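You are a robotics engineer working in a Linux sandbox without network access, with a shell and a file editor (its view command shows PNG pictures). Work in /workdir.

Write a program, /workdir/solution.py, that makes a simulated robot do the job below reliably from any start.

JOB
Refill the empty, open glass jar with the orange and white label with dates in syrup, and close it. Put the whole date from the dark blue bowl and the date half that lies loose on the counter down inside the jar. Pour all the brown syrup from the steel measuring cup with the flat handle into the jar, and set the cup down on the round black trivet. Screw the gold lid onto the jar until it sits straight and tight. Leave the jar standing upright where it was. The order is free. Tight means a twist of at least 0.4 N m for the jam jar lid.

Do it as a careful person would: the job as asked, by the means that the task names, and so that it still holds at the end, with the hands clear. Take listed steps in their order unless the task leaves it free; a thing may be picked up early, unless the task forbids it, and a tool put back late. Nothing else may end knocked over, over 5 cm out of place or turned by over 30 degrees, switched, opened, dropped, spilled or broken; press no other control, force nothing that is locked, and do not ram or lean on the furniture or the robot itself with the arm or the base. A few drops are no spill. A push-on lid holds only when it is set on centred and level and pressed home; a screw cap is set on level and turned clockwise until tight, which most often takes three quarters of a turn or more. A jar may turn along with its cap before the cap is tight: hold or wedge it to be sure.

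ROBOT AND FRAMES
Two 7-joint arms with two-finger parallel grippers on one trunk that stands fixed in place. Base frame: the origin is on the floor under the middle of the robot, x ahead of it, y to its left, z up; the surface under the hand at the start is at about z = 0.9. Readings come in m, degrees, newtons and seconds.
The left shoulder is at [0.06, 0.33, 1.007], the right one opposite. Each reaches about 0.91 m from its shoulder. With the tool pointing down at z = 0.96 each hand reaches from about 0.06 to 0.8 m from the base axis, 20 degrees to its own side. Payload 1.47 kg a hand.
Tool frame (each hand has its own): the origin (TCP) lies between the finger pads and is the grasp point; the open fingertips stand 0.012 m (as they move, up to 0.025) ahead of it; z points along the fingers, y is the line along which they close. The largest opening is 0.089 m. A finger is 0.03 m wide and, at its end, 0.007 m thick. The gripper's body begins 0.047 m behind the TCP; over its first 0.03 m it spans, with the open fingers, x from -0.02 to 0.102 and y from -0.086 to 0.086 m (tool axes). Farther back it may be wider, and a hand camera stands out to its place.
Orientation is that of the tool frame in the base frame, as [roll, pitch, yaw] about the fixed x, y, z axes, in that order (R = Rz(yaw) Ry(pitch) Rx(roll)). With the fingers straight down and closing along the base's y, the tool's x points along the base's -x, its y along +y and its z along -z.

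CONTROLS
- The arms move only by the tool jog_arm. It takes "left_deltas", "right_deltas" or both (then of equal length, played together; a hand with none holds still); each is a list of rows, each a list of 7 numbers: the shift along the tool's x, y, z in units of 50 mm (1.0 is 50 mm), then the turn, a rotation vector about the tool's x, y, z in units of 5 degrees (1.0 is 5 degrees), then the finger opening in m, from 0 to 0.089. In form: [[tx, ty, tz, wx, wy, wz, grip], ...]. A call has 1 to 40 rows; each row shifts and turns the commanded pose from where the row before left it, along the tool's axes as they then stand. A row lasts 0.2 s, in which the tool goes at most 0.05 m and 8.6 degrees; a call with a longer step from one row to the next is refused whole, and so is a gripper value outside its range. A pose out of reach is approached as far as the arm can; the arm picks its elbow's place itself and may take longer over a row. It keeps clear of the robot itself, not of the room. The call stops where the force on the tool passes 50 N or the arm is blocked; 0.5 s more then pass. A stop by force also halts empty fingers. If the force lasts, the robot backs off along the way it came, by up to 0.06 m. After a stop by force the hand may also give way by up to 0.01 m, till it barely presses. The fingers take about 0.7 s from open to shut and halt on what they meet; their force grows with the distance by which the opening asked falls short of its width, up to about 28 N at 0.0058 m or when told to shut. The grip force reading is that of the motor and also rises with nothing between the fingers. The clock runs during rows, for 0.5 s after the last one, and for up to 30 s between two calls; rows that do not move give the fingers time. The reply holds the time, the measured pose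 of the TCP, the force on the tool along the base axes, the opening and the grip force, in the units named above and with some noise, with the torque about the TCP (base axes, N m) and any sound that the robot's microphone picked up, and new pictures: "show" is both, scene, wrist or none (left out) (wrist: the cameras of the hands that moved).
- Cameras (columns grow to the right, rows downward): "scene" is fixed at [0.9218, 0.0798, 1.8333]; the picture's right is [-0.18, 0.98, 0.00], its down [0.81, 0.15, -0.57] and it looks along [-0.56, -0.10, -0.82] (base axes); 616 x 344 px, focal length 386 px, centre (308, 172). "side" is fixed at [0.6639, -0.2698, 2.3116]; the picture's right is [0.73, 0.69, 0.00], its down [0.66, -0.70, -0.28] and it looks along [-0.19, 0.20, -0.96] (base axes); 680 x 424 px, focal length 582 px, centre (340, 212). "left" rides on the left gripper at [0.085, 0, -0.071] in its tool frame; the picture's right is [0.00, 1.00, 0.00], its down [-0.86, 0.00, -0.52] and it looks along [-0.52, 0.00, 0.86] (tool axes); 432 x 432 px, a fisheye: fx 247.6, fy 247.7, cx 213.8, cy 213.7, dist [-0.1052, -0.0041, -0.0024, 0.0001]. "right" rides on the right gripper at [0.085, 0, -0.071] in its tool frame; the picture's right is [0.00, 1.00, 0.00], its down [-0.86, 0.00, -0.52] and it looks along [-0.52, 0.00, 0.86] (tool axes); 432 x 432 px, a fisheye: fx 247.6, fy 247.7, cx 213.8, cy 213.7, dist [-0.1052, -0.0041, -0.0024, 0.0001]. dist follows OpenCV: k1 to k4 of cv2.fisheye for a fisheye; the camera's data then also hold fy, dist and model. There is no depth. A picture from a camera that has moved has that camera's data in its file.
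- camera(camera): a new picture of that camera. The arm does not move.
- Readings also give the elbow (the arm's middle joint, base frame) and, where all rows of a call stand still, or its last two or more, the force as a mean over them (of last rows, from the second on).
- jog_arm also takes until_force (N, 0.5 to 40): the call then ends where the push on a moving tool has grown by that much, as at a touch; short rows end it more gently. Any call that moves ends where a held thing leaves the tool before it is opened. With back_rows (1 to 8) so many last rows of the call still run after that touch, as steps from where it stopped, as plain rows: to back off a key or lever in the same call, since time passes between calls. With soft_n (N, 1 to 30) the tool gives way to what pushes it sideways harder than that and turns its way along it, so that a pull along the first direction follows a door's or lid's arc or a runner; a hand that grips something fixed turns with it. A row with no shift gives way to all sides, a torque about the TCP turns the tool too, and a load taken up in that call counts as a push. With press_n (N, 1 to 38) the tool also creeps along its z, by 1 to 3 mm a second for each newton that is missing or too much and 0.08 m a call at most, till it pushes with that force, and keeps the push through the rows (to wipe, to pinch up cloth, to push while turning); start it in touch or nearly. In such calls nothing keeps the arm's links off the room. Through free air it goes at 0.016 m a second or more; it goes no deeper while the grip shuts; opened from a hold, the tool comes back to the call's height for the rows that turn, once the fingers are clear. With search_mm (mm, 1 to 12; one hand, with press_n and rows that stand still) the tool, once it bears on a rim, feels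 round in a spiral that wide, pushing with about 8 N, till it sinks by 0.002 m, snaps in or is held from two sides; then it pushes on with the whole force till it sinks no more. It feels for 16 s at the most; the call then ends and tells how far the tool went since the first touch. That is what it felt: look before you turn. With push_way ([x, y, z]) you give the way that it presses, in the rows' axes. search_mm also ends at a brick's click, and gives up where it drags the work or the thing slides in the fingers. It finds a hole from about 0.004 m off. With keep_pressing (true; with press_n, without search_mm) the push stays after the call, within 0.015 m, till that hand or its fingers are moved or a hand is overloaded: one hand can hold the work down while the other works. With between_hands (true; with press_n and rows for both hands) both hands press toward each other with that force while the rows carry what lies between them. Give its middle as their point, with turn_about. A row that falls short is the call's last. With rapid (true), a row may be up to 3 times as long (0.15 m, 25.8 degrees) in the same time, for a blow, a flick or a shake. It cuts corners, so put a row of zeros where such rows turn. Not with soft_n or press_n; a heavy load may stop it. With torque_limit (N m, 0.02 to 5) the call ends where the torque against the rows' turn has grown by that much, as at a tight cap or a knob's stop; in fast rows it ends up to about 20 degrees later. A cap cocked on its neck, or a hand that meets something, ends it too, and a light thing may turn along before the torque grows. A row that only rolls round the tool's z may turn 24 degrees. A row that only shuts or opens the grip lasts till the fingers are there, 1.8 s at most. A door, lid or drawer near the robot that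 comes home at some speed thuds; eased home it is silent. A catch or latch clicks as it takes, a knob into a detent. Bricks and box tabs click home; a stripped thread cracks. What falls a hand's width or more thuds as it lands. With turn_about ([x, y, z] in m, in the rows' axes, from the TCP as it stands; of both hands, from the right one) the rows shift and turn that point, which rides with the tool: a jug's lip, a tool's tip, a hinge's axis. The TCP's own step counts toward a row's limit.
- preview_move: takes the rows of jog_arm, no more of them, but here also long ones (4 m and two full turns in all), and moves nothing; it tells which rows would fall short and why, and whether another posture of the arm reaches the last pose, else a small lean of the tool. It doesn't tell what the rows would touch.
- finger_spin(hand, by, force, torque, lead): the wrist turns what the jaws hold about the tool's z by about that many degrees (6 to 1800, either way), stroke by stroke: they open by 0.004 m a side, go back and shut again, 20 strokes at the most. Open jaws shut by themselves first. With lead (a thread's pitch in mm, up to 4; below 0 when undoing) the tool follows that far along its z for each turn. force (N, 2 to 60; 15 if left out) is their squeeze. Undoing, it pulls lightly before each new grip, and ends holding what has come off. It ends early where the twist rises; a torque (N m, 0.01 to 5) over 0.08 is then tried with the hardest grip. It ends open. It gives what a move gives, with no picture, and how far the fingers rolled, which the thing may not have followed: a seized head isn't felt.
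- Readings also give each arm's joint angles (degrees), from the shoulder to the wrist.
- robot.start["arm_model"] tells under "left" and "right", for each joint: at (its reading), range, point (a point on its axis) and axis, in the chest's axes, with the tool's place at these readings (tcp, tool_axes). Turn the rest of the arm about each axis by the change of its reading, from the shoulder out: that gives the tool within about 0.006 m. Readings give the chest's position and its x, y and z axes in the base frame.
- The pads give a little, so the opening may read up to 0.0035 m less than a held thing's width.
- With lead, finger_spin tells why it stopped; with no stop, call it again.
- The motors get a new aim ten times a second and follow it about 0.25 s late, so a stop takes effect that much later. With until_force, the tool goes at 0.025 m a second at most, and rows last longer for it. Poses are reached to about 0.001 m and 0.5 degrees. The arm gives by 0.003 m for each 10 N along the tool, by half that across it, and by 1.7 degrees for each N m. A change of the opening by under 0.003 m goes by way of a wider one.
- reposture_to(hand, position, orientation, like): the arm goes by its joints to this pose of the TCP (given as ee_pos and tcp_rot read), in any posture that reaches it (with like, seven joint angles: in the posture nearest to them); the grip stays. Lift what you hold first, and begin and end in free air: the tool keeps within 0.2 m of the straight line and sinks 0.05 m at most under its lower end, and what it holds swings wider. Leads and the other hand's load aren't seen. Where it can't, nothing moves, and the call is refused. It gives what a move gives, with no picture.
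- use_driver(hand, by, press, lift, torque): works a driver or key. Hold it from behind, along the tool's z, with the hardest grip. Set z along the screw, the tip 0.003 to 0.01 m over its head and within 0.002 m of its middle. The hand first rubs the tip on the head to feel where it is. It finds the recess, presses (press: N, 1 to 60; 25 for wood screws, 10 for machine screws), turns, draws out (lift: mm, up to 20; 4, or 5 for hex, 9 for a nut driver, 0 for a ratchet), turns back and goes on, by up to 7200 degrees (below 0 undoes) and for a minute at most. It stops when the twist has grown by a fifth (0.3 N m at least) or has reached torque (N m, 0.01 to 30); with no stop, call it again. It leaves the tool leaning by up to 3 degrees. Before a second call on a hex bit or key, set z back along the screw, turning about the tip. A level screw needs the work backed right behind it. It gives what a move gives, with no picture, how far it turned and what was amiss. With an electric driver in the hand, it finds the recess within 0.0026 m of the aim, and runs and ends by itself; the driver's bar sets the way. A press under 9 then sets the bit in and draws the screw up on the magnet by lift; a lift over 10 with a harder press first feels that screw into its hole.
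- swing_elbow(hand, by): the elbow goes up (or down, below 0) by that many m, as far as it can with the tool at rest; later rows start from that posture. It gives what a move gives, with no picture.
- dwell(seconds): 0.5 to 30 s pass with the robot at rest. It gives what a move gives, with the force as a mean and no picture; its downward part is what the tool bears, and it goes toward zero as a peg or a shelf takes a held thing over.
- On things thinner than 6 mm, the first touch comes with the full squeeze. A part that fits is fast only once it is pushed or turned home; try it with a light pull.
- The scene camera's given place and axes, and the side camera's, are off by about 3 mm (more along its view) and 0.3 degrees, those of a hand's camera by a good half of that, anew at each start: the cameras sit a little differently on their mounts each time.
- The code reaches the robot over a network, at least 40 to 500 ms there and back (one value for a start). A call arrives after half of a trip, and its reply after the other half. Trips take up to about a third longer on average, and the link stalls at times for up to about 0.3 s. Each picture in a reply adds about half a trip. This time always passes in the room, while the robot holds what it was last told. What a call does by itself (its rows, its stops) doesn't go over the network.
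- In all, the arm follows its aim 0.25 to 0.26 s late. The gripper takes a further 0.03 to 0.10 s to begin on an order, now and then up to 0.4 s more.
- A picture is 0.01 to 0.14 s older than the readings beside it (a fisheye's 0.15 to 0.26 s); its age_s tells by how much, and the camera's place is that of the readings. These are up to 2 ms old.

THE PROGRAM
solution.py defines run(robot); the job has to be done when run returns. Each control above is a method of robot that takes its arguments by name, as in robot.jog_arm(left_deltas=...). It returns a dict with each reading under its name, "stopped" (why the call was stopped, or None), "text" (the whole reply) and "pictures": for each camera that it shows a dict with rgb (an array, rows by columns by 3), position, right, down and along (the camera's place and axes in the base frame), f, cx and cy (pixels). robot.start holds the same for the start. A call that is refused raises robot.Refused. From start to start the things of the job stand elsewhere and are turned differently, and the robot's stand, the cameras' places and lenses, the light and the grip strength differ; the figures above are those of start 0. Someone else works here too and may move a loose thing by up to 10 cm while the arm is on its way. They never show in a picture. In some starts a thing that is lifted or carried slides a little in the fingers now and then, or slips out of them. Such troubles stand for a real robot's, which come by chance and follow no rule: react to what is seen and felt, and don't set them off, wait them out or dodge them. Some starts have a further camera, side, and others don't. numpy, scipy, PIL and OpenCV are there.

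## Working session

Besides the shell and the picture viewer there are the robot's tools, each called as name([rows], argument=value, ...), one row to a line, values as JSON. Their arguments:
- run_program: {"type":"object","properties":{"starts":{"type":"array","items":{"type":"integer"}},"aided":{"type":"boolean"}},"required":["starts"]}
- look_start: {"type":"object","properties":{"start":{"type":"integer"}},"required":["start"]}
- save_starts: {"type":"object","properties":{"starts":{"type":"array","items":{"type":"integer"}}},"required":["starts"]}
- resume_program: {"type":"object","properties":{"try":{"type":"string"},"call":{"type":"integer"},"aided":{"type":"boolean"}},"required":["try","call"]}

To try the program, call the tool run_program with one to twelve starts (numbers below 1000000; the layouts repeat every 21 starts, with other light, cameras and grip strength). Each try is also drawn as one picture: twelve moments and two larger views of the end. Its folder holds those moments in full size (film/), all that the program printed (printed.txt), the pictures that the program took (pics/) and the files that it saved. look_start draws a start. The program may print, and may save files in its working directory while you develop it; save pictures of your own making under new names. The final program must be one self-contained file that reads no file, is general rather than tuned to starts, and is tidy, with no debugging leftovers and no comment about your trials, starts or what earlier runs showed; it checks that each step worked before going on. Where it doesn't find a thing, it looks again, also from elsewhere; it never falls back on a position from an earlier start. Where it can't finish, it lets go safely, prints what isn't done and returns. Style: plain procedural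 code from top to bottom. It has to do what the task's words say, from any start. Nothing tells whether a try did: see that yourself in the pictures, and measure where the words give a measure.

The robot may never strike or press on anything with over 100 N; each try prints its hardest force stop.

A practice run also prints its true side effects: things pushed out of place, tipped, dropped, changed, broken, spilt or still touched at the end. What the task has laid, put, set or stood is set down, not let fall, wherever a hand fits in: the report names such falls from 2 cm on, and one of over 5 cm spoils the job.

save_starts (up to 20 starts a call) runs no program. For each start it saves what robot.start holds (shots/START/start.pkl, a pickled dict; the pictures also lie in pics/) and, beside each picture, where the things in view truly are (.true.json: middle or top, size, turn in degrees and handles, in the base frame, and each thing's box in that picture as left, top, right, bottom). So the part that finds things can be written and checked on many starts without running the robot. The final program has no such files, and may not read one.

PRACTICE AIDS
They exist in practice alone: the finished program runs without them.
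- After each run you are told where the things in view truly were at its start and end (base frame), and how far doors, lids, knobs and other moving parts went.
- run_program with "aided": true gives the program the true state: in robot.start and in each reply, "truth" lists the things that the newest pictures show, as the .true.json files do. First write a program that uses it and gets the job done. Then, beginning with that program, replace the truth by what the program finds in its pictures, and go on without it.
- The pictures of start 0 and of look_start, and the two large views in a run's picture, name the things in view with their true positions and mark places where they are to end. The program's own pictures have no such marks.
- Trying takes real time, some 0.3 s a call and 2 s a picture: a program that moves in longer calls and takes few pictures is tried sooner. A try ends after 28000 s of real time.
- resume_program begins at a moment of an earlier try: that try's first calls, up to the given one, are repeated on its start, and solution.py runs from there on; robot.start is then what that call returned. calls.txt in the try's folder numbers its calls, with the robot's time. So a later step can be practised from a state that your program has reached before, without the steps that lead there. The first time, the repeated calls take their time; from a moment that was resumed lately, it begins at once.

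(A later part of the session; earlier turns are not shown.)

```bash
cd /workdir; ls; ls dev runs; cat dev/p1_motion.py
```

```text
dev
pics
runs
shots
solution.py
start0
dev:
aid.py
base.py
cam.py
common.py
e1.py
e2.py
e3.py
e4.py
e5.py
e6.py
e7.py
kin.py
mont.py
p1_motion.py
p2b_looking.py
p3_job.py
stub.py
t_plan.py
t_plan2.py
wrap.py

runs:
002_start0
003_start0
004_start0
005_start0
006_start0
007_start0
008_start0
009_start0
010_start0
"""Refill the jar with dates in syrup and screw its lid on."""
import cv2
import numpy as np
from scipy import ndimage
from scipy.optimize import least_squares
from scipy.spatial.transform import Rotation

# Lengths are in metres and angles in degrees; heights are in the base frame.
COUNTER = 0.9
TRAVEL = COUNTER + 0.175
RADIUS = {"jar": 0.036, "lid": 0.0305, "cup": 0.039, "trivet": 0.09, "bowl": 0.069,
          "date": 0.021, "date half": 0.017}
TOP = {"jar": COUNTER + 0.103, "lid": COUNTER + 0.014, "cup": COUNTER + 0.052,
       "trivet": COUNTER + 0.018, "bowl": COUNTER + 0.038,
       "date": COUNTER + 0.019, "date half": COUNTER + 0.011}
MOUTH_RADIUS = 0.027
BOWL_FLOOR = 0.006
HANDLE_END = 0.126
HANDLE_GRASP = 0.07
CUP_LEAN = 20.0
HOLD_LEAN = 76.0
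FULL_TILT = 112
STROKE = 72
DATE_GAP = 0.04
LID_GAP = 0.076
WIDE_OPEN = 0.089
CAMERA_IN_HAND = np.array([0.085, 0.0, -0.071])
UP = np.array([0.0, 0.0, 1.0])
SIDE = {"left": 1.0, "right": -1.0}
OTHER = {"left": "right", "right": "left"}

# Balls (x, y, z, radius in the tool frame) that cover the hand behind its fingers.
HAND_BALLS = np.array([
    [0, 0.03, -0.068, 0.026], [0, -0.03, -0.068, 0.026], [0, 0.02, -0.11, 0.035],
    [0, -0.02, -0.11, 0.035], [0, 0, -0.16, 0.05], [0, 0, -0.21, 0.042], [0, 0, -0.26, 0.044],
    [0.094, 0, -0.084, 0.021], [0.06, 0, -0.106, 0.012],
    [-0.043, 0, -0.088, 0.017], [-0.043, 0, -0.108, 0.017]])

state = {}


# ---------------------------------------------------------------- geometry

def heading(azimuth):
    """Level unit vector."""
    return np.array([np.cos(np.radians(azimuth)), np.sin(np.radians(azimuth)), 0.0])


def azimuth_of(vector):
    return float(np.degrees(np.arctan2(vector[1], vector[0])))


def at_height(point, z):
    return np.array([point[0], point[1], z])


def apart(a, b):
    """Distance between two places as seen from above."""
    return float(np.hypot(a[0] - b[0], a[1] - b[1]))


def turned(axis, angle):
    return Rotation.from_rotvec(np.radians(angle) * np.asarray(axis, float)).as_matrix()


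def tool_axes(azimuth, lean=0.0):
    """Fingers down, the camera's side toward azimuth, the fingers swung toward that side by lean."""
    side = heading(azimuth)
    return np.column_stack([side, np.cross(-UP, side), -UP]) @ turned([0, 1, 0], lean)


def camera_side(axes):
    return azimuth_of(np.cross(UP, axes[:, 1]))


def tip_ahead(gap):
    """How far the fingertips stand ahead of the TCP."""
    return float(np.interp(gap, [0.025, 0.045, 0.061, 0.075, 0.089], [0.025, 0.0237, 0.0212, 0.0177, 0.0125]))


# ---------------------------------------------------------------- arm model and planning

def shoulder(hand):
    start = state["robot"].start
    return np.array(start["chest position"]) + start["arm_model"][hand]["point"][0]


def outward(hand, point):
    return azimuth_of(at_height(point, 0) - shoulder(hand))


def arm_chain(hand, joints):
    """TCP, tool axes, joint points and joint axes for each row of joint angles."""
    start = state["robot"].start
    model = start["arm_model"][hand]
    turn = np.tile(np.transpose(start["chest axes"]), (len(joints), 1, 1))
    shift = np.tile(start["chest position"], (len(joints), 1))
    points, axes = [], []
    for i in range(7):
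        point = np.array(model["point"][i])
        axis = np.array(model["axis"][i]) / np.linalg.norm(model["axis"][i])
        points.append(turn @ point + shift)
        axes.append(turn @ axis)
        turn = turn @ Rotation.from_rotvec(np.radians(joints[:, i, None] - model["at"][i]) * axis).as_matrix()
        shift = points[-1] - turn @ point
    return (turn @ model["tcp"] + shift, turn @ np.transpose(model["tool_axes"]),
            np.stack(points, 1), np.stack(axes, 1))


def follow(hand, joints, place, axes, rounds=4, free=np.ones(7)):
    """Take each row of joint angles to its pose by the least joint motion; also gives the miss."""
    joints = np.array(joints, float)
    for _ in range(rounds):
        tcp, tool, points, spins = arm_chain(hand, joints)
        error = np.hstack([place - tcp, 0.3 * Rotation.from_matrix(axes @ tool.transpose(0, 2, 1)).as_rotvec()])
        effect = np.concatenate([np.cross(spins, tcp[:, None] - points), 0.3 * spins], 2) * free[:, None]
        weights = np.linalg.solve(effect.transpose(0, 2, 1) @ effect + 1e-4 * np.eye(6), error[..., None])
        change = np.degrees(effect @ weights)[..., 0]
        joints += change / np.maximum(1, np.abs(change).max(1, keepdims=True) / 25)
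    return joints, np.linalg.norm(error, axis=1)


def ease(hand, joints):
    """Degrees left before a joint's end, a stretched elbow or a straight or folded wrist."""
    low, high = np.array(state["robot"].start["arm_model"][hand]["range"]).T
    low[3], high[3], low[5], high[5] = 22.0, 172.0, 5.0, 160.0
    return np.minimum(joints - low, high - joints).min(1)


def postures(hand, poses):
    """Elbow-up postures for each pose, and how easy each is (below zero: out of reach)."""
    seeds = np.array([[-swivel, -5, swivel, 95, wrist, 90, 0]
                      for swivel in (0, -35, 35) for wrist in (0, -110, 110)], float)
    joints = np.tile(seeds, (len(poses), 1))
    places = np.repeat([place for place, _ in poses], len(seeds), 0)
    axes = np.repeat([axes for _, axes in poses], len(seeds), 0)
    joints[:, 0] -= SIDE[hand] * np.array([outward(hand, wrist) for wrist in places - 0.25 * axes[:, :, 2]])
    _, tool, _, spins = arm_chain(hand, joints)
    roll = Rotation.from_matrix(axes @ tool.transpose(0, 2, 1)).as_quat()
    joints[:, 6] = 2 * np.degrees(np.arctan2((roll[:, :3] * spins[:, 6]).sum(1), roll[:, 3]))
    joints, miss = follow(hand, joints, places, axes, 24, np.array([1, 1, 0, 1, 1, 1, 1.0]))
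    joints = (joints + 180) % 360 - 180
    value = np.minimum(ease(hand, joints), 35) * (1 - np.abs(joints[:, 2]) / 350)
    raised = arm_chain(hand, joints)[2][:, 3, 2] > shoulder(hand)[2] + 0.08
    value[(miss > 0.001) | ~raised] = -100
    return joints.reshape(len(poses), -1, 7), value.reshape(len(poses), -1)


def best_postures(hand, poses):
    joints, value = postures(hand, poses)
    return joints[np.arange(len(poses)), value.argmax(1)], value.max(1)


def arm_balls(hand, joints, gap):
    """Centres (one set for each row of joint angles) and radii of balls that cover the arm."""
    fingers = [[x, side * (gap / 2 + y), z + tip_ahead(gap), radius] for side in (-1, 1)
               for x, y, z, radius in ((0.008, 0.004, -0.008, 0.008), (-0.008, 0.004, -0.008, 0.008),
                                       (0, 0.004, -0.035, 0.015), (0, 0.025, -0.075, 0.02))]
    balls = np.vstack([fingers, HAND_BALLS])
    tcp, tool, points, _ = arm_chain(hand, joints)
    on_hand = tcp[:, None] + balls[:, :3] @ tool.transpose(0, 2, 1)
    forearm = np.linspace(points[:, 5], points[:, 3], 6, axis=1)
    return np.concatenate([on_hand, forearm], 1), np.r_[balls[:, 3], 0.05, np.full(5, 0.075)]


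def posts(without=()):
    """The known things and the robot's own columns as upright cylinders: x, y, radius, top."""
    found = [[*shoulder(hand)[:2], 0.075, shoulder(hand)[2] + 0.1] for hand in SIDE] + [[0, 0, 0.05, 2.0]]
    for name, thing in state["things"].items():
        if name in without:
            continue
        found.append([*thing["at"][:2], RADIUS[name], thing["at"][2]])
        if name == "cup":
            found += [[*(thing["at"] + along * heading(thing["turn"]))[:2], 0.015, thing["at"][2]]
                      for along in np.linspace(0.05, HANDLE_END - 0.01, 4)]
    return np.array(found)


def clearance(centres, radii, without=()):
    """Least distance from each set of balls to the things, leaving out the named ones."""
    post = posts(without)
    beside = np.linalg.norm(centres[:, :, None, :2] - post[:, :2], axis=3) - post[:, 2]
    above = centres[:, :, None, 2] - post[:, 3]
    distance = np.where((beside > 0) & (above > 0), np.hypot(beside, above), np.maximum(beside, above))
    return (distance - radii[:, None]).min((1, 2))


def choose_pose(hand, poses, gap, without=(), costs=0.0):
    """Of the poses, the one that is easiest to reach and clearest of other things, with its value."""
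    joints, value = best_postures(hand, poses)
    _, value_above = best_postures(hand, [(at_height(place, max(TRAVEL, place[2])), axes) for place, axes in poses])
    value = np.minimum(value, value_above)
    room = clearance(*arm_balls(hand, joints, gap), without)
    total = np.where((value > 2) & (room > 0), value + 1200 * np.minimum(room, 0.03) - costs, -np.inf)
    return poses[total.argmax()], total.max()


def leaning_out(hand, place, axes, angle):
    """The tool swung away from its shoulder, which lengthens the reach."""
    return turned(np.cross(heading(outward(hand, place)), UP), angle) @ axes


# ---------------------------------------------------------------- moving

def reading(hand, name):
    return np.array(state["reply"][f"{hand}_{name}"], float)


def pose(hand):
    return reading(hand, "ee_pos"), Rotation.from_euler("xyz", reading(hand, "tcp_rot"), degrees=True).as_matrix()


def jog(hand, rows, **options):
    """Play rows; tells whether all of them were carried out."""
    for first in range(0, len(rows), 40):
        reply = state["robot"].jog_arm(**{f"{hand}_deltas": rows[first:first + 40]}, **options)
        state["reply"] = reply
        cut_short = bool(reply["stopped"]) or "out of reach" in reply["text"]
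        if cut_short or "press_n" in options:
            state["aim"][hand] = pose(hand)
        if cut_short:
            return False
    return True


def still_rows(hand, count):
    return [[0.0] * 6 + [state["grip"][hand]]] * count


def glide(hand, poses, step=0.03, turn=7.0, rest=1, **options):
    """Take the tool through the poses along straight lines; tells whether it got to the last."""
    place, axes = state["aim"][hand]
    rows = []
    for goal, goal_axes in poses:
        spin = Rotation.from_matrix(axes.T @ goal_axes).as_rotvec()
        count = int(np.ceil(max(np.linalg.norm(goal - place) / step, np.degrees(np.linalg.norm(spin)) / turn, 1)))
        for _ in range(count):
            shift = axes.T @ (goal - place) / count
            rows.append([*(shift / 0.05).tolist(), *(np.degrees(spin) / count / 5).tolist(), state["grip"][hand]])
            axes = axes @ Rotation.from_rotvec(spin / count).as_matrix()
        place = goal
    state["aim"][hand] = (place, axes)
    return jog(hand, rows + still_rows(hand, rest), **options)


def move(hand, place, axes=None, **options):
    """A straight move that has to arrive."""
    axes = state["aim"][hand][1] if axes is None else axes
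    if not glide(hand, [(place, axes)], **options):
        raise RuntimeError(f"the {hand} hand did not get where it should")


def move_exactly(hand, place, axes, **options):
    """A straight move, and small ones after it for what the arm is still off by."""
    move(hand, place, axes, rest=2, **options)
    for allowed in (0.0008, 0.0012):
        miss = place - pose(hand)[0]
        if np.linalg.norm(miss) > allowed:
            state["aim"][hand] = (place - 0.8 * miss, axes)
            move(hand, place, axes, rest=2)


def feel_down(hand, z, force=3.0, step=0.004):
    """Lower the tool to height z at most; tells whether it touched something."""
    place, axes = state["aim"][hand]
    return not glide(hand, [(at_height(place, z), axes)], step=step, until_force=force)


def set_grip(hand, gap):
    state["grip"][hand] = float(np.clip(gap, 0, WIDE_OPEN))
    jog(hand, still_rows(hand, 3))


def rise(hand, z=TRAVEL):
    """Straight up to height z, or up and toward the shoulder where the arm is too short for that."""
    for inward in (0.0, 0.0, 0.04, 0.08):
        place, axes = state["aim"][hand]
        if place[2] > z - 0.005:
            return
        goal = at_height(place, z) - inward * heading(outward(hand, place))
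        glide(hand, [(place + share * (goal - place), axes) for share in (0.03, 0.1, 0.2, 1)], step=0.025, rest=0)
    if state["aim"][hand][0][2] < z - 0.005:
        raise RuntimeError(f"the {hand} hand cannot rise")


def swing(hand, joints):
    """Go to a posture by the joints; tells whether the arm did."""
    tcp, tool, _, _ = arm_chain(hand, joints[None])
    try:
        state["reply"] = state["robot"].reposture_to(
            hand=hand, position=tcp[0].tolist(), like=joints.tolist(),
            orientation=Rotation.from_matrix(tool[0]).as_euler("xyz", degrees=True).tolist())
    except state["robot"].Refused:
        return False
    state["aim"][hand] = pose(hand) if state["reply"]["stopped"] else (tcp[0], tool[0])
    return not state["reply"]["stopped"]


def travel(hand, place, axes, joints=None):
    """Go over the things to a pose in free air, and arrive with the elbow up."""
    if joints is None:
        joints, value = (found[0] for found in best_postures(hand, [(place, axes)]))
        if value < 0:
            raise RuntimeError(f"the {hand} hand cannot reach that far")
    rise(hand)
    now = reading(hand, "joint angles")
    tcps, tools, _, _ = arm_chain(hand, np.linspace(now, joints, 11))
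    sag = TRAVEL - tcps[:, 2].min()
    bulge = tcps[:, 0].max() - max(tcps[0, 0], tcps[-1, 0])
    if sag > 0.015 or bulge > 0.03 or not swing(hand, joints):
        halfway = (tcps[0] + tcps[-1]) / 2 + 0.05 * UP
        between = follow(hand, [(now + joints) / 2], halfway, tools[5], 10)[0][0]
        if not (swing(hand, between) and swing(hand, joints)):
            raise RuntimeError(f"the {hand} arm finds no way")


def park(hand):
    """Take the hand out of the other one's way, with its camera on the work."""
    place = shoulder(hand) + [0.27, 0.17 * SIDE[hand], 0.23]
    if np.linalg.norm(place - pose(hand)[0]) > 0.01:
        travel(hand, place, tool_axes(90 * SIDE[hand], -10))
```

```bash
cd /workdir/dev; cat p2b_looking.py p3_job.py
```

```text
# ---------------------------------------------------------------- looking

def take_picture(hand):
    picture = dict(state["robot"].camera(camera=hand)["pictures"][hand])
    picture["position"] = picture["position"] + pose(hand)[1] @ state["mount"][hand]
    return picture


def survey(names):
    """Find the named things in pictures from high above; from other places too if need be."""
    for ahead, aside, lean in ((0.42, 0.0, 6), (0.33, 0.05, 0), (0.46, -0.05, 22)):
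        pictures = []
        for hand, y in (("right", -0.3), ("left", 0.1), ("left", 0.3), ("right", -0.1)):
            if apart(pose(OTHER[hand])[0], (ahead, y + aside)) < 0.27:
                park(OTHER[hand])
            travel(hand, np.array([ahead, y + aside, COUNTER + 0.31]), tool_axes(0, lean))
            jog(hand, still_rows(hand, 1))
            pictures.append(take_picture(hand))
        found = find_things(pictures, names)
        state["things"].update(found)
        names = [name for name in names if name not in found]
        if not names:
            return
    raise RuntimeError(f"cannot find: {', '.join(names)}")


def camera_over(hand, place, azimuth):
    """Bring the hand's camera straight above a place, turned about as asked."""
    poses, costs = [], []
    for turn in np.arange(-160, 181, 20):
        for lean in (0, 12, 24):
            axes = leaning_out(hand, place, tool_axes(azimuth + turn), lean)
            poses.append((at_height(place - axes @ CAMERA_IN_HAND, TRAVEL), axes))
            costs.append(0.25 * abs(turn) + 0.6 * lean)
    (tcp, axes), value = choose_pose(hand, poses, state["grip"][hand], costs=np.array(costs))
    if not np.isfinite(value):
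        raise RuntimeError(f"the {hand} camera cannot get there")
    travel(hand, tcp, axes)
    jog(hand, still_rows(hand, 2))


def look_down(hand, name, azimuth=None):
    """Measure a thing from straight above, following it if it has been moved."""
    for _ in range(3):
        at = state["things"][name]["at"]
        camera_over(hand, at, outward(hand, at) if azimuth is None else azimuth)
        seen = find_near(take_picture(hand), name, 0.12)
        if seen is None:
            state["lost"].add(name)
            raise RuntimeError(f"the {name} is not where it was")
        state["things"][name] = seen
        if apart(seen["at"], at) < 0.012:
            return seen
    raise RuntimeError(f"the {name} does not stay in one place")


def confirm_unmoved(hand, name, allowed=0.004):
    """A last look, from where the hand is, before it goes to a thing."""
    seen = find_near(take_picture(hand), name, 0.02)
    if seen is None or apart(seen["at"], state["things"][name]["at"]) > allowed:
        raise RuntimeError(f"the {name} has moved")


def calibrate(hand):
    """Learn how the camera sits on its mount from two opposite views of the lid."""
    for _ in range(3):
        views = []
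        for turn in (-80, 80):
            at = look_down(hand, "lid", outward(hand, state["things"]["lid"]["at"]) + turn)["at"]
            views.append((at[:2], pose(hand)[1][:2, :2]))
        offset = np.linalg.lstsq(views[0][1] - views[1][1], views[1][0] - views[0][0], rcond=None)[0]
        if np.linalg.norm(offset) < 0.007:
            state["mount"][hand] = state["mount"][hand] + [*offset, 0]
            return
    raise RuntimeError(f"the views of the {hand} camera do not agree")


# ---------------------------------------------------------------- the dates

def plan_pinch(hand, name, azimuths, gap, leans=(0, 6, 12, 18, 24)):
    """The pose in which the fingertips stand just above what a small thing lies on, and its value."""
    at = state["things"][name]["at"]
    floor = at[2] - (TOP[name] - COUNTER)
    ahead = tip_ahead(gap - 0.015)
    poses, costs = [], []
    for azimuth in azimuths:
        for lean in leans:
            axes = leaning_out(hand, at, tool_axes(azimuth), lean)
            low_corner = 0.015 * abs(axes[2, 0]) + (gap / 2 + 0.002) * abs(axes[2, 1])
            poses.append((at_height(at, floor + 0.0022 + low_corner) - ahead * axes[:, 2], axes))
            costs.append(2.5 * lean + (20 * max(0, -axes[1, 0]) if floor > COUNTER + 0.003 else 0))
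    return choose_pose(hand, poses, gap, (name, "bowl"), np.array(costs))


def reach_around(hand, name, grasp, gap):
    """Bring the open fingers down on both sides of a thing."""
    (place, axes), value = grasp
    if not np.isfinite(value):
        raise RuntimeError(f"the {hand} hand cannot get at the {name}")
    travel(hand, at_height(place, TRAVEL), axes)
    state["grip"][hand] = gap
    move_exactly(hand, place + 0.04 * UP, axes)
    confirm_unmoved(hand, name)
    if feel_down(hand, place[2]):
        if pose(hand)[0][2] > place[2] + 0.003:
            raise RuntimeError(f"the fingers met something beside the {name}")
        move(hand, pose(hand)[0] + 0.0015 * UP)


def holds(hand, narrowest, widest):
    return narrowest < reading(hand, "finger_gap") < widest and reading(hand, "gripper_force") > 1.5


def pinch_gently(hand):
    """Shut step by step until the fingers squeeze lightly: a full grip crushes a date."""
    for gap in (0.028, 0.0222, 0.019, 0.0158, 0.0126, 0.0094, 0.0062):
        set_grip(hand, gap)
        if reading(hand, "gripper_force") > 3.0:
            return True
    return False


def hand_for(name):
    """The hand that best reaches both a date and the jar."""
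    thing = state["things"][name]
    values = {}
    for hand in SIDE:
        _, value = plan_pinch(hand, name, (thing["turn"], thing["turn"] + 180), DATE_GAP)
        values[hand] = value - 150 * max(0, apart(state["things"]["jar"]["at"], shoulder(hand)) - 0.55)
    return max(values, key=values.get)


def put_in_jar(name):
    hand = hand_for(name)
    park(OTHER[hand])
    thing = state["things"][name]
    (_, axes), _ = plan_pinch(hand, name, (thing["turn"], thing["turn"] + 180), DATE_GAP)
    thing = look_down(hand, name, camera_side(axes))
    reach_around(hand, name, plan_pinch(hand, name, (thing["turn"], thing["turn"] + 180), DATE_GAP), DATE_GAP)
    if not pinch_gently(hand):
        raise RuntimeError(f"the fingers missed the {name}")
    rise(hand)
    if not holds(hand, 0.005, 0.04):
        raise RuntimeError(f"the {name} slipped out")

    mouth = look_down(hand, "jar")["at"]
    axes = state["aim"][hand][1]
    low_corner = 0.015 * abs(axes[2, 0]) + 0.02 * abs(axes[2, 1])
    place = mouth + (0.002 + low_corner) * UP - tip_ahead(0) * axes[:, 2]
    move_exactly(hand, at_height(place, TRAVEL), axes)
    confirm_unmoved(hand, "jar")
    move_exactly(hand, place + 0.012 * UP, axes, step=0.01)
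    if feel_down(hand, place[2], force=2.0, step=0.002):
        move(hand, pose(hand)[0] + 0.0015 * UP)
    if not holds(hand, 0.005, 0.04):
        raise RuntimeError(f"the {name} slipped out")
    set_grip(hand, reading(hand, "finger_gap") + 0.006)
    rise(hand)
    del state["things"][name]
    look_down(hand, "jar")


# ---------------------------------------------------------------- the syrup

def tool_for_cup(rim, azimuth, tilt=0.0):
    """The tool pose that puts the middle of the held cup's rim at a place, its lip toward azimuth."""
    offset, cup_axes = state["cup in hand"]
    axes = tool_axes(azimuth, -tilt) @ cup_axes.T
    return rim - axes @ offset, axes


def pour_pose(azimuth, tilt):
    """The lip stays over the near half of the jar's mouth and sinks as the cup tilts clear of the neck."""
    height = np.interp(tilt, [0, 40, 60, 80], [0.075, 0.038, 0.025, 0.018])
    lip = state["things"]["jar"]["at"] - 0.006 * heading(azimuth) + height * UP
    return tool_for_cup(lip - RADIUS["cup"] * tool_axes(azimuth, -tilt)[:, 0], azimuth, tilt)


def carry_poses(start, goal, turn, count=12):
    """From one pose to another, turning about the upright only, so that a cup stays level."""
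    return [(start[0] + share * (goal[0] - start[0]), turned(UP, (share - 1) * turn) @ goal[1])
            for share in (1 - np.cos(np.linspace(0, np.pi, count + 1)[1:])) / 2]


def rate_paths(hand, joints, paths, without):
    """How easily and how clear of things the arm follows each path from its posture."""
    least, room, farthest = np.full(len(paths), 30.0), np.full(len(paths), 0.02), np.zeros(len(paths))
    for poses in zip(*paths):
        places, axes = (np.array(part) for part in zip(*poses))
        joints, miss = follow(hand, joints, places, axes, 5)
        centres, radii = arm_balls(hand, joints, 0.02)
        least = np.minimum(least, np.where(miss < 0.002, ease(hand, joints), -100))
        room = np.minimum(room, clearance(centres, radii, without))
        room = np.minimum(room, (centres[:, :, 2] - radii).min(1) - COUNTER)
        farthest = np.maximum(farthest, (centres[:, :, 0] + radii).max(1))
    return np.where((least > 2) & (room > 0.005), least + 1000 * room - 400 * np.maximum(0, farthest - 0.55), -np.inf)


def plan_pour(hand, start, start_postures):
    """How far to turn the cup on its way to the jar, and from which of the postures."""
    azimuth = camera_side(start[1])
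    turns = np.arange(-270, 271, 15)
    paths = [[start] + carry_poses(start, pour_pose(azimuth + turn, 0), turn)
             + [pour_pose(azimuth + turn, tilt) for tilt in np.linspace(0, FULL_TILT + 5, 12)] for turn in turns]
    value = rate_paths(hand, np.repeat(start_postures, len(turns), 0), paths * len(start_postures), ("cup",))
    value = value.reshape(-1, len(turns)) - 0.03 * np.abs(turns)
    if not np.isfinite(value.max()):
        raise RuntimeError("the arm finds no way to pour")
    posture, turn = np.unravel_index(value.argmax(), value.shape)
    return turns[turn], start_postures[posture]


def plan_set_down(hand):
    """How far to turn the cup on its way to the trivet, and where on it the cup goes."""
    start = state["aim"][hand]
    azimuth = camera_side(start[1])
    trivet, jar = state["things"]["trivet"]["at"], state["things"]["jar"]["at"]
    choices, paths, costs = [], [], []
    for turn in np.arange(-270, 271, 15):
        for short in (0.0, 0.025):
            rim = trivet - short * heading(outward(hand, trivet)) + (TOP["cup"] - COUNTER) * UP
            above = tool_for_cup(at_height(rim, TRAVEL + 0.005), azimuth + turn)
            choices.append((turn, rim))
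            paths.append(carry_poses(start, above, turn) + [tool_for_cup(rim, azimuth + turn)])
            handle_end = rim - HANDLE_END * heading(azimuth + turn)
            costs.append(0.01 * abs(turn) + 800 * short - 120 * min(0.25, apart(handle_end, jar)))
    joints = np.tile(reading(hand, "joint angles"), (len(paths), 1))
    value = rate_paths(hand, joints, paths, ("cup", "trivet")) - costs
    if not np.isfinite(value.max()):
        raise RuntimeError("the arm finds no way to the trivet")
    return choices[value.argmax()]


def take_cup(hand):
    """Grip the handle by its edges, the camera over the cup, and lift it."""
    cup = look_down(hand, "cup", state["things"]["cup"]["turn"] + 180)
    cup_axes = turned([0, 1, 0], -CUP_LEAN)
    state["cup in hand"] = (cup_axes @ [HANDLE_GRASP, 0, 0], cup_axes)
    place, axes = tool_for_cup(cup["at"], cup["turn"] + 180)
    above = (at_height(place, TRAVEL + 0.005), axes)
    joints, value = postures(hand, [above])
    low, miss = follow(hand, joints[0], place, axes, 8)
    usable = (value[0] > 2) & (ease(hand, low) > 2) & (miss < 0.002)
    if not usable.any():
        raise RuntimeError("the cup's handle is out of reach")
    travel(hand, *above, plan_pour(hand, above, joints[0][usable])[1])
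    state["grip"][hand] = 0.045
    move_exactly(hand, place + 0.045 * UP, axes)
    confirm_unmoved(hand, "cup")
    if feel_down(hand, place[2], force=2.0):
        raise RuntimeError("the fingers met something beside the cup's handle")
    set_grip(hand, 0.024)
    set_grip(hand, 0)
    if not holds(hand, 0.012, 0.024):
        raise RuntimeError("the fingers missed the cup's handle")
    measure_held_cup(hand)
    glide(hand, carry_poses((place, axes), above, 0))


def pour_syrup():
    hand = "right"
    park(OTHER[hand])
    look_down(hand, "jar")
    take_cup(hand)
    measure_held_cup(hand)
    start = state["aim"][hand]
    turn, _ = plan_pour(hand, start, [reading(hand, "joint angles")])
    azimuth = camera_side(start[1]) + turn
    if not glide(hand, carry_poses(start, pour_pose(azimuth, 0), turn), step=0.02, turn=5):
        raise RuntimeError("the cup did not get to the jar")
    measure_held_cup(hand)
    tilt = 0
    for goal in (30, 55, 80, FULL_TILT):
        if not glide(hand, [pour_pose(azimuth, angle) for angle in np.arange(tilt, goal + 0.1, 2.5 if goal == 30 else 1.0)], rest=2):
            raise RuntimeError("the pour was cut short")
        tilt = goal
        measure_held_cup(hand)
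    state["reply"] = state["robot"].dwell(seconds=4)
    glide(hand, [pour_pose(azimuth, angle) for angle in np.linspace(tilt, 0, 24)])
    measure_held_cup(hand)

    turn, rim = plan_set_down(hand)
    start = state["aim"][hand]
    azimuth = camera_side(start[1]) + turn
    glide(hand, carry_poses(start, tool_for_cup(at_height(rim, TRAVEL + 0.005), azimuth), turn))
    measure_held_cup(hand)
    place, axes = tool_for_cup(rim, azimuth)
    move(hand, place + 0.015 * UP, axes, step=0.015)
    feel_down(hand, place[2] - 0.01, force=2.0, step=0.002)
    set_grip(hand, 0.04)
    rise(hand)
    state["things"]["cup"] = {"at": rim, "turn": azimuth + 180}
    look_down(hand, "cup", azimuth)


# ---------------------------------------------------------------- the lid

def hold_pose(azimuth):
    axes = tool_axes(azimuth, HOLD_LEAN)
    return at_height(state["things"]["jar"]["at"], COUNTER + 0.045) - 0.005 * axes[:, 2], axes


def plan_closing():
    """Which hand holds the jar and from which side, so that the other can turn the lid from above."""
    jar = state["things"]["jar"]["at"]
    azimuths = np.arange(-180, 180, 10)
    plans = []
    for holder, turner in OTHER.items():
        holding = [hold_pose(azimuth) for azimuth in azimuths]
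        joints, hold_ease = best_postures(holder, [(at_height(place, TRAVEL), axes) for place, axes in holding])
        joints, miss = follow(holder, joints, *(np.array(part) for part in zip(*holding)), 8)
        hold_ease = np.where(miss < 0.002, np.minimum(hold_ease, ease(holder, joints)), -100)
        centres, radii = arm_balls(holder, joints, WIDE_OPEN)
        room = clearance(centres, radii, ("jar", "lid"))
        room = np.minimum(room, (centres[:, -6:, 2] - radii[-6:]).min(1) - COUNTER)

        turning, turn_ease = best_postures(turner, [(jar + 0.04 * UP, tool_axes(azimuth)) for azimuth in azimuths])
        others, other_radii = arm_balls(turner, turning, WIDE_OPEN)
        between = np.linalg.norm(centres[:, :, None] - others[:, None, -8:], axis=3) - radii[:, None] - other_radii[-8:]
        room = np.minimum(room, between.min((1, 2)))
        roll_left = state["robot"].start["arm_model"][turner]["range"][6][1] - np.abs(turning[:, 6]) - STROKE / 2
        least = np.minimum(np.minimum(hold_ease, turn_ease), roll_left + 10)
        value = (np.minimum(least, 25) + 800 * np.minimum(room, 0.035)
                 - 400 * np.maximum(0, (centres[:, :, 0] + radii).max(1) - 0.58))
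        value[(least < 3) | (room < 0.004)] = -np.inf
        plans += [(value[i], holder, azimuth, turning[i]) for i, azimuth in enumerate(azimuths)]
    value, holder, azimuth, turning = max(plans, key=lambda plan: plan[0])
    if not np.isfinite(value):
        raise RuntimeError("no hand can get at the jar's side")
    return holder, azimuth, turning


def take_lid(hand):
    azimuths = outward(hand, state["things"]["lid"]["at"]) + np.array([0, 30, -30, 60, -60, 90, -90, 120, -120, 150, -150])
    (_, axes), _ = plan_pinch(hand, "lid", azimuths, LID_GAP, leans=(0,))
    look_down(hand, "lid", camera_side(axes))
    reach_around(hand, "lid", plan_pinch(hand, "lid", azimuths, LID_GAP, leans=(0,)), LID_GAP)
    set_grip(hand, 0)
    rise(hand)
    if not holds(hand, 0.055, 0.066):
        raise RuntimeError("the lid is not in the fingers")


def hold_jar(hand, azimuth):
    place, axes = hold_pose(azimuth)
    behind = place - 0.015 * heading(azimuth)
    set_grip(hand, WIDE_OPEN)
    travel(hand, at_height(behind, TRAVEL), axes)
    move_exactly(hand, at_height(behind, TOP["jar"] + 0.04), axes)
    confirm_unmoved(hand, "jar")
    if feel_down(hand, place[2], step=0.005):
        raise RuntimeError("the hand met something beside the jar")
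    move_exactly(hand, place, axes, step=0.005)
    set_grip(hand, 0.075)
    set_grip(hand, 0)
    if not holds(hand, 0.066, 0.076):
        raise RuntimeError("the fingers missed the jar")


def close_jar():
    holder, azimuth, turning = plan_closing()
    hand = OTHER[holder]
    park(holder)
    look_down(hand, "jar", azimuth)
    take_lid(hand)
    mouth = state["things"]["jar"]["at"]
    axes = tool_axes(azimuth)
    park(hand)
    hold_jar(holder, azimuth)
    high = at_height(mouth, TRAVEL + 0.05)
    travel(hand, high, axes, follow(hand, [turning], high, axes, 8)[0][0])
    lid = measure_held_lid(hand)
    seat = mouth + 0.007 * UP - axes @ lid
    move_exactly(hand, seat + 0.018 * UP, axes, step=0.02)
    feel_down(hand, seat[2] - 0.006, step=0.002)
    if pose(hand)[0][2] > seat[2] + 0.003:
        jog(hand, still_rows(hand, 5), press_n=6, search_mm=4)
    take_picture(holder)
    place = mouth + 0.013 * UP
    for _ in range(8):
        set_grip(hand, 0.072)
        state["aim"][hand] = pose(hand)
        move_exactly(hand, place, tool_axes(azimuth + STROKE / 2), turn=8)
        set_grip(hand, 0)
        if not jog(hand, still_rows(hand, 2) + [[0, 0, 0, 0, 0, 0.8, 0]] * int(STROKE / 4), press_n=5, torque_limit=0.25):
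            break
    set_grip(hand, 0.072)
    state["aim"][hand] = pose(hand)
    move_exactly(hand, place, tool_axes(azimuth + STROKE / 2), turn=8)
    set_grip(hand, 0)
    for _ in range(14):
        jog(hand, [[0, 0, 0, 0, 0, 0.3, 0]] * 3)
        if reading(hand, "torque")[2] > 0.6:
            break
    set_grip(hand, 0.075)
    state["aim"][hand] = pose(hand)
    rise(hand, TRAVEL + 0.05)
    park(hand)
    take_picture(holder)
    set_grip(holder, WIDE_OPEN)
    move(holder, hold_pose(azimuth)[0] - 0.015 * heading(azimuth), step=0.005)
    rise(holder)
    park(holder)
    look_down(hand, "jar")
    park(hand)


def run(robot):
    state.update(robot=robot, reply=robot.start, things={}, lost=set(),
                 grip=dict.fromkeys(SIDE, WIDE_OPEN), mount=dict.fromkeys(SIDE, np.zeros(3)))
    state["aim"] = {hand: pose(hand) for hand in SIDE}
    survey(list(TOP))
    for hand in ("right", "left"):
        park(OTHER[hand])
        calibrate(hand)
    put_in_jar("date half")
    put_in_jar("date")
    pour_syrup()
    close_jar()
```

```bash
cd /workdir/dev; for f in aid.py stub.py wrap.py t_plan.py t_plan2.py common.py cam.py mont.py; do echo "=== $f"; cat $f; done
```

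```text
=== aid.py


# ---- development aids
import pickle, time as _time
NAMES={'date':'date','date half':'date half','jam jar lid':'lid','measuring cup':'cup','orange marmalade jar':'jar','trivet':'trivet','date bowl':'bowl'}
TRUE={}
def brief(h,r):
    f=lambda k,n: '['+' '.join(f'{v:.{n}f}' for v in r[h+'_'+k])+']'
    return f"{h[0]} t{r['time_s']} p{f('ee_pos',4)} r{f('tcp_rot',1)} F{f('contact_force',0)} T{f('torque',2)} g{r[h+'_finger_gap']} {r[h+'_gripper_force']} q{f('joint angles',0)} "+' | '.join(l[:260] for l in r['text'].split('\n') if not l.startswith(('time_s','left_','right_','chest','right joints','left joints','stops so')))
class Spy:
    def __init__(s,robot):
        s.r=robot; s.start=robot.start; s.Refused=robot.Refused; s.n=0; s.log=open('log.txt','w'); s.take(robot.start); s.last=robot.start; s.tag=''
    def take(s,r):
        for t in r.get('truth',[]):
            if t['name'] in NAMES:
                n=NAMES[t['name']]; o=TRUE.get(n)
                if o is None or np.abs(np.array(o['centre'])-t['centre']).max()>0.0015 or abs(o['yaw']-t['yaw'])>2 or abs(o['tilt']-t['tilt'])>1:
                    print('      #',n,t['centre'],t['yaw'],t['tilt'],file=s.log)
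                TRUE[n]=t
    def __getattr__(s,k):
        def call(**kw):
            import inspect
            who='<'.join(f.function for f in inspect.stack(0)[1:5] if f.function not in('jog','run','<module>','_run','glide','_run_code','_run_module_as_main','main'))
            try: r=getattr(s.r,k)(**kw)
            except s.r.Refused as e:
                s.n+=1; print(s.n,k,who,'REFUSED',e,file=s.log,flush=True); raise
            s.n+=1
            if k=='camera':
                print(s.n,'camera',kw['camera'],who,s.tag,file=s.log); s.take(r)
                p=r['pictures'][kw['camera']]
                pickle.dump(dict(pic={**p,'rgb':cv2.imencode('.png',p['rgb'])[1]},cam=kw['camera'],true=dict(TRUE),who=who,tag=s.tag,things=dict(state.get('things',{})),last={a:b for a,b in s.last.items() if a not in('pictures','truth','arm_model')}),open('c%03d.pkl'%s.n,'wb'))
            elif k=='preview_move': print(s.n,k,r['text'][:200],file=s.log)
            else:
                h=kw.get('hand') or ('left' if 'left_deltas' in kw else 'right'); s.last=r
                print(s.n,who,brief(h,r),r.get(h+'_mean force') if k=='dwell' else '',file=s.log,flush=True)
            return r
        return call
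def true_thing(n):
    if n=='bowl' and n not in TRUE: TRUE['bowl']={**TRUE['date'],'centre':[*TRUE['date']['centre'][:2],0.919],'foot_top_z':[0.9,0.938]}
    t=TRUE[n]; c=np.array(t['centre'])
    if n=='cup': c=c-0.0435*heading(t['yaw'])
    return dict(at=at_height(c,t['foot_top_z'][1]),turn=t['yaw'])
=== stub.py
def find_things(pictures,names): return {n:true_thing(n) for n in names}
def find_near(picture,name,within):
    open('c%03d.%s'%(state['robot'].n,name.replace(' ','_')),'w').close()
    return true_thing(name)
def measure_held_cup(hand): take_picture(hand)
def measure_held_lid(hand):
    take_picture(hand); p,R=pose(hand); return R.T@(true_thing('lid')['at']-p)
=== wrap.py
_run=run
def run(robot):
    _run(Spy(robot))
=== t_plan.py
import types,time,sys
from common import *
exec(open('p1_motion.py').read()); exec(open('p3_job.py').read())
np.set_printoptions(precision=3,suppress=True,linewidth=200)
NAMES={'date':'date','date half':'date half','jam jar lid':'lid','measuring cup':'cup','orange marmalade jar':'jar','trivet':'trivet'}
def setup(s):
    state['robot']=types.SimpleNamespace(start=start(s)); T=truth(s); th={}
    for k,n in NAMES.items():
        c=np.array(T[k]['centre'])
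        if n=='cup': c=c-0.0435*heading(T[k]['yaw'])
        th[n]=dict(at=at_height(c,TOP[n]),turn=T[k]['yaw'])
    th['bowl']=dict(at=at_height(th['date']['at'],TOP['bowl']),turn=0)
    state['things']=th; return th
if __name__=='__main__':
  for s in starts():
    th=setup(s); o=f'{s:2d}'; t0=time.time()
    for n in ('date half','date'):
        try:
            h,(p,R)=plan_pinch(n,SIDE,[th[n]['turn'],th[n]['turn']+180],0.927,0.042)
            j,v=best_postures(h,[(p,R)]); o+=f" | {h[0]} az{camera_side(R):5.0f} lean{np.degrees(np.arccos(-R[2,2])):3.0f} e{v[0]:3.0f} c{clearance(*arm_balls(h,j,0.042),(n,'bowl'))[0]:.3f}"
        except RuntimeError as e: o+=' | '+str(e)
    th['cup']=dict(at=at_height(th['trivet']['at'],0.97),turn=outward('right',th['trivet']['at'])+180)
    jar=th['jar']['at']; print(o,jar[:2],'%.1f'%(time.time()-t0))
    for h in SIDE:
        az=np.arange(-180,180,15); poses=[(at_height(jar,0.945)-0.005*tool_axes(a,76)[:,2],tool_axes(a,76)) for a in az]
        j,v=best_postures(h,poses); j2,v2=best_postures(h,[(at_height(p,TRAVEL),R) for p,R in poses])
        c,r=arm_balls(h,j,0.089); room=clearance(c,r,('jar','lid','date','date half'))
        js,vs=best_postures(OTHER[h],[(at_height(jar,1.05),tool_axes(a)) for a in az])
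        print('    hold',h,' '.join(f"{a}:{min(x,y):.0f}/{1000*m:.0f}/{w:.0f},{k[6]:.0f}" for a,x,y,m,w,k in zip(az,v,v2,room,vs,js) if min(x,y)>3 and m>0.005 and w>0))
=== t_plan2.py
from t_plan import *
import t_plan
for s in starts():
    th=setup(s); t0=time.time(); h='right'; cup=th['cup']; del th['date'],th['date half']
    cup_axes = turned([0, 1, 0], -CUP_LEAN)
    state["cup in hand"] = (cup_axes @ [HANDLE_GRASP, 0, 0], cup_axes)
    place, axes = tool_for_cup(cup["at"], cup["turn"] + 180)
    above = (at_height(place, TRAVEL + 0.005), axes)
    joints, value = postures(h, [above]); low, miss = follow(h, joints[0], place, axes, 8)
    usable = (value[0] > 2) & (ease(h, low) > 2) & (miss < 0.002)
    try:
        turn,q=plan_pour(h,above,joints[0][usable]); az=camera_side(axes)+turn; e0=ease(h,q[None])[0]; q=q[None]; e=99; far=0
        for p,R in carry_poses(above,pour_pose(az,0),turn)+[pour_pose(az,t) for t in list(range(0,115,5))+list(range(110,-1,-5))]:
            q,m=follow(h,q,p,R); e=min(e,ease(h,q)[0]); c,r=arm_balls(h,q,0.02); far=max(far,(c[0,:,0]+r).max())
        state['aim']={h:(p,R)}; state['reply']={'right_joint angles':q[0]}
        t2,rim=plan_set_down(h); th['cup']=dict(at=rim,turn=az+t2+180)
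        H,a,tq=plan_closing()
        print(s,f"e0 {e0:.0f} turn {turn} az {az:.0f} e {e:.0f} far {far:.2f} | t2 {t2} off {apart(rim,th['trivet']['at']):.3f} | {H} {a} {tq[6]:.0f}  {time.time()-t0:.1f}s")
    except RuntimeError as x: print(s,x)
=== common.py
import json,glob,pickle,numpy as np
def starts(): return sorted(int(x.split('/')[-1]) for x in glob.glob('/workdir/shots/*'))
def truth(s):
    T={}
    for f in glob.glob(f'/workdir/shots/{s}/pics/*.true.json'):
        for t in json.load(open(f))['things']:
            if 'size' in t or t['name'] not in T: T[t['name']]=t
    return T
def start(s): return pickle.load(open(f'/workdir/shots/{s}/start.pkl','rb'))
=== cam.py
import numpy as np, cv2, pickle
def project(pic,P):
    d=np.asarray(P,float)-pic['position']
    x,y,z=d@pic['right'],d@pic['down'],d@pic['along']
    if pic.get('model')=='fisheye':
        r=np.hypot(x,y)+1e-12; t=np.arctan2(r,z); k=pic['dist']; t2=t*t
        s=t*(1+t2*(k[0]+t2*(k[1]+t2*(k[2]+t2*k[3]))))/r
        s=np.where(t<1.2,s,1e6)
    else: s=1/np.maximum(z,1e-6)
    return np.stack([pic['cx']+pic['f']*x*s,pic['cy']+pic.get('fy',pic['f'])*y*s],-1)
def plane(pic,o,a,b,half,res):
    g=np.arange(-half,half+1e-9,res); U,V=np.meshgrid(g,g)
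    P=np.array(o)+U[...,None]*np.array(a)+V[...,None]*np.array(b)
    uv=project(pic,P).astype(np.float32)
    return cv2.remap(pic['rgb'],uv[...,0],uv[...,1],cv2.INTER_CUBIC)[:,:,::-1].copy()
def grid(im,half,res,step=0.01):
    n=im.shape[0]; o=im.copy()
    for k in np.arange(-int(half/step+1e-6),int(half/step+1e-6)+1):
        c=int(round((k*step+half)/res)); col=(0,255,255) if k==0 else (0,255,0)
        cv2.line(o,(c,0),(c,n),col,1); cv2.line(o,(0,c),(n,c),col,1)
    return cv2.addWeighted(o,0.3,im,0.7,0)
def load(f):
    r=pickle.load(open(f,'rb')); return list(r['pictures'].values())[0],r
=== mont.py
import sys,pickle,cv2,numpy as np,os
out,cols,sc=sys.argv[1],int(sys.argv[2]),float(sys.argv[3]); ims=[]
for f in sys.argv[4:]:
    if f.endswith('.pkl'):
        r=pickle.load(open(f,'rb')); im=list(r['pictures'].values())[0]['rgb'][:,:,::-1].copy()
    else: im=cv2.imread(f)
    im=cv2.resize(im,None,fx=sc,fy=sc,interpolation=cv2.INTER_CUBIC if sc>=1 else cv2.INTER_AREA)
    cv2.putText(im,os.path.basename(f)[:-4],(4,16),0,0.5,(0,255,255),1); ims.append(im)
H=max(i.shape[0] for i in ims); W=max(i.shape[1] for i in ims)
ims=[cv2.copyMakeBorder(i,0,H-i.shape[0],0,W-i.shape[1],0) for i in ims]
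while len(ims)%cols: ims.append(np.zeros_like(ims[0]))
cv2.imwrite('/workdir/pics/'+out+'.png',np.vstack([np.hstack(ims[i:i+cols]) for i in range(0,len(ims),cols)]))
```

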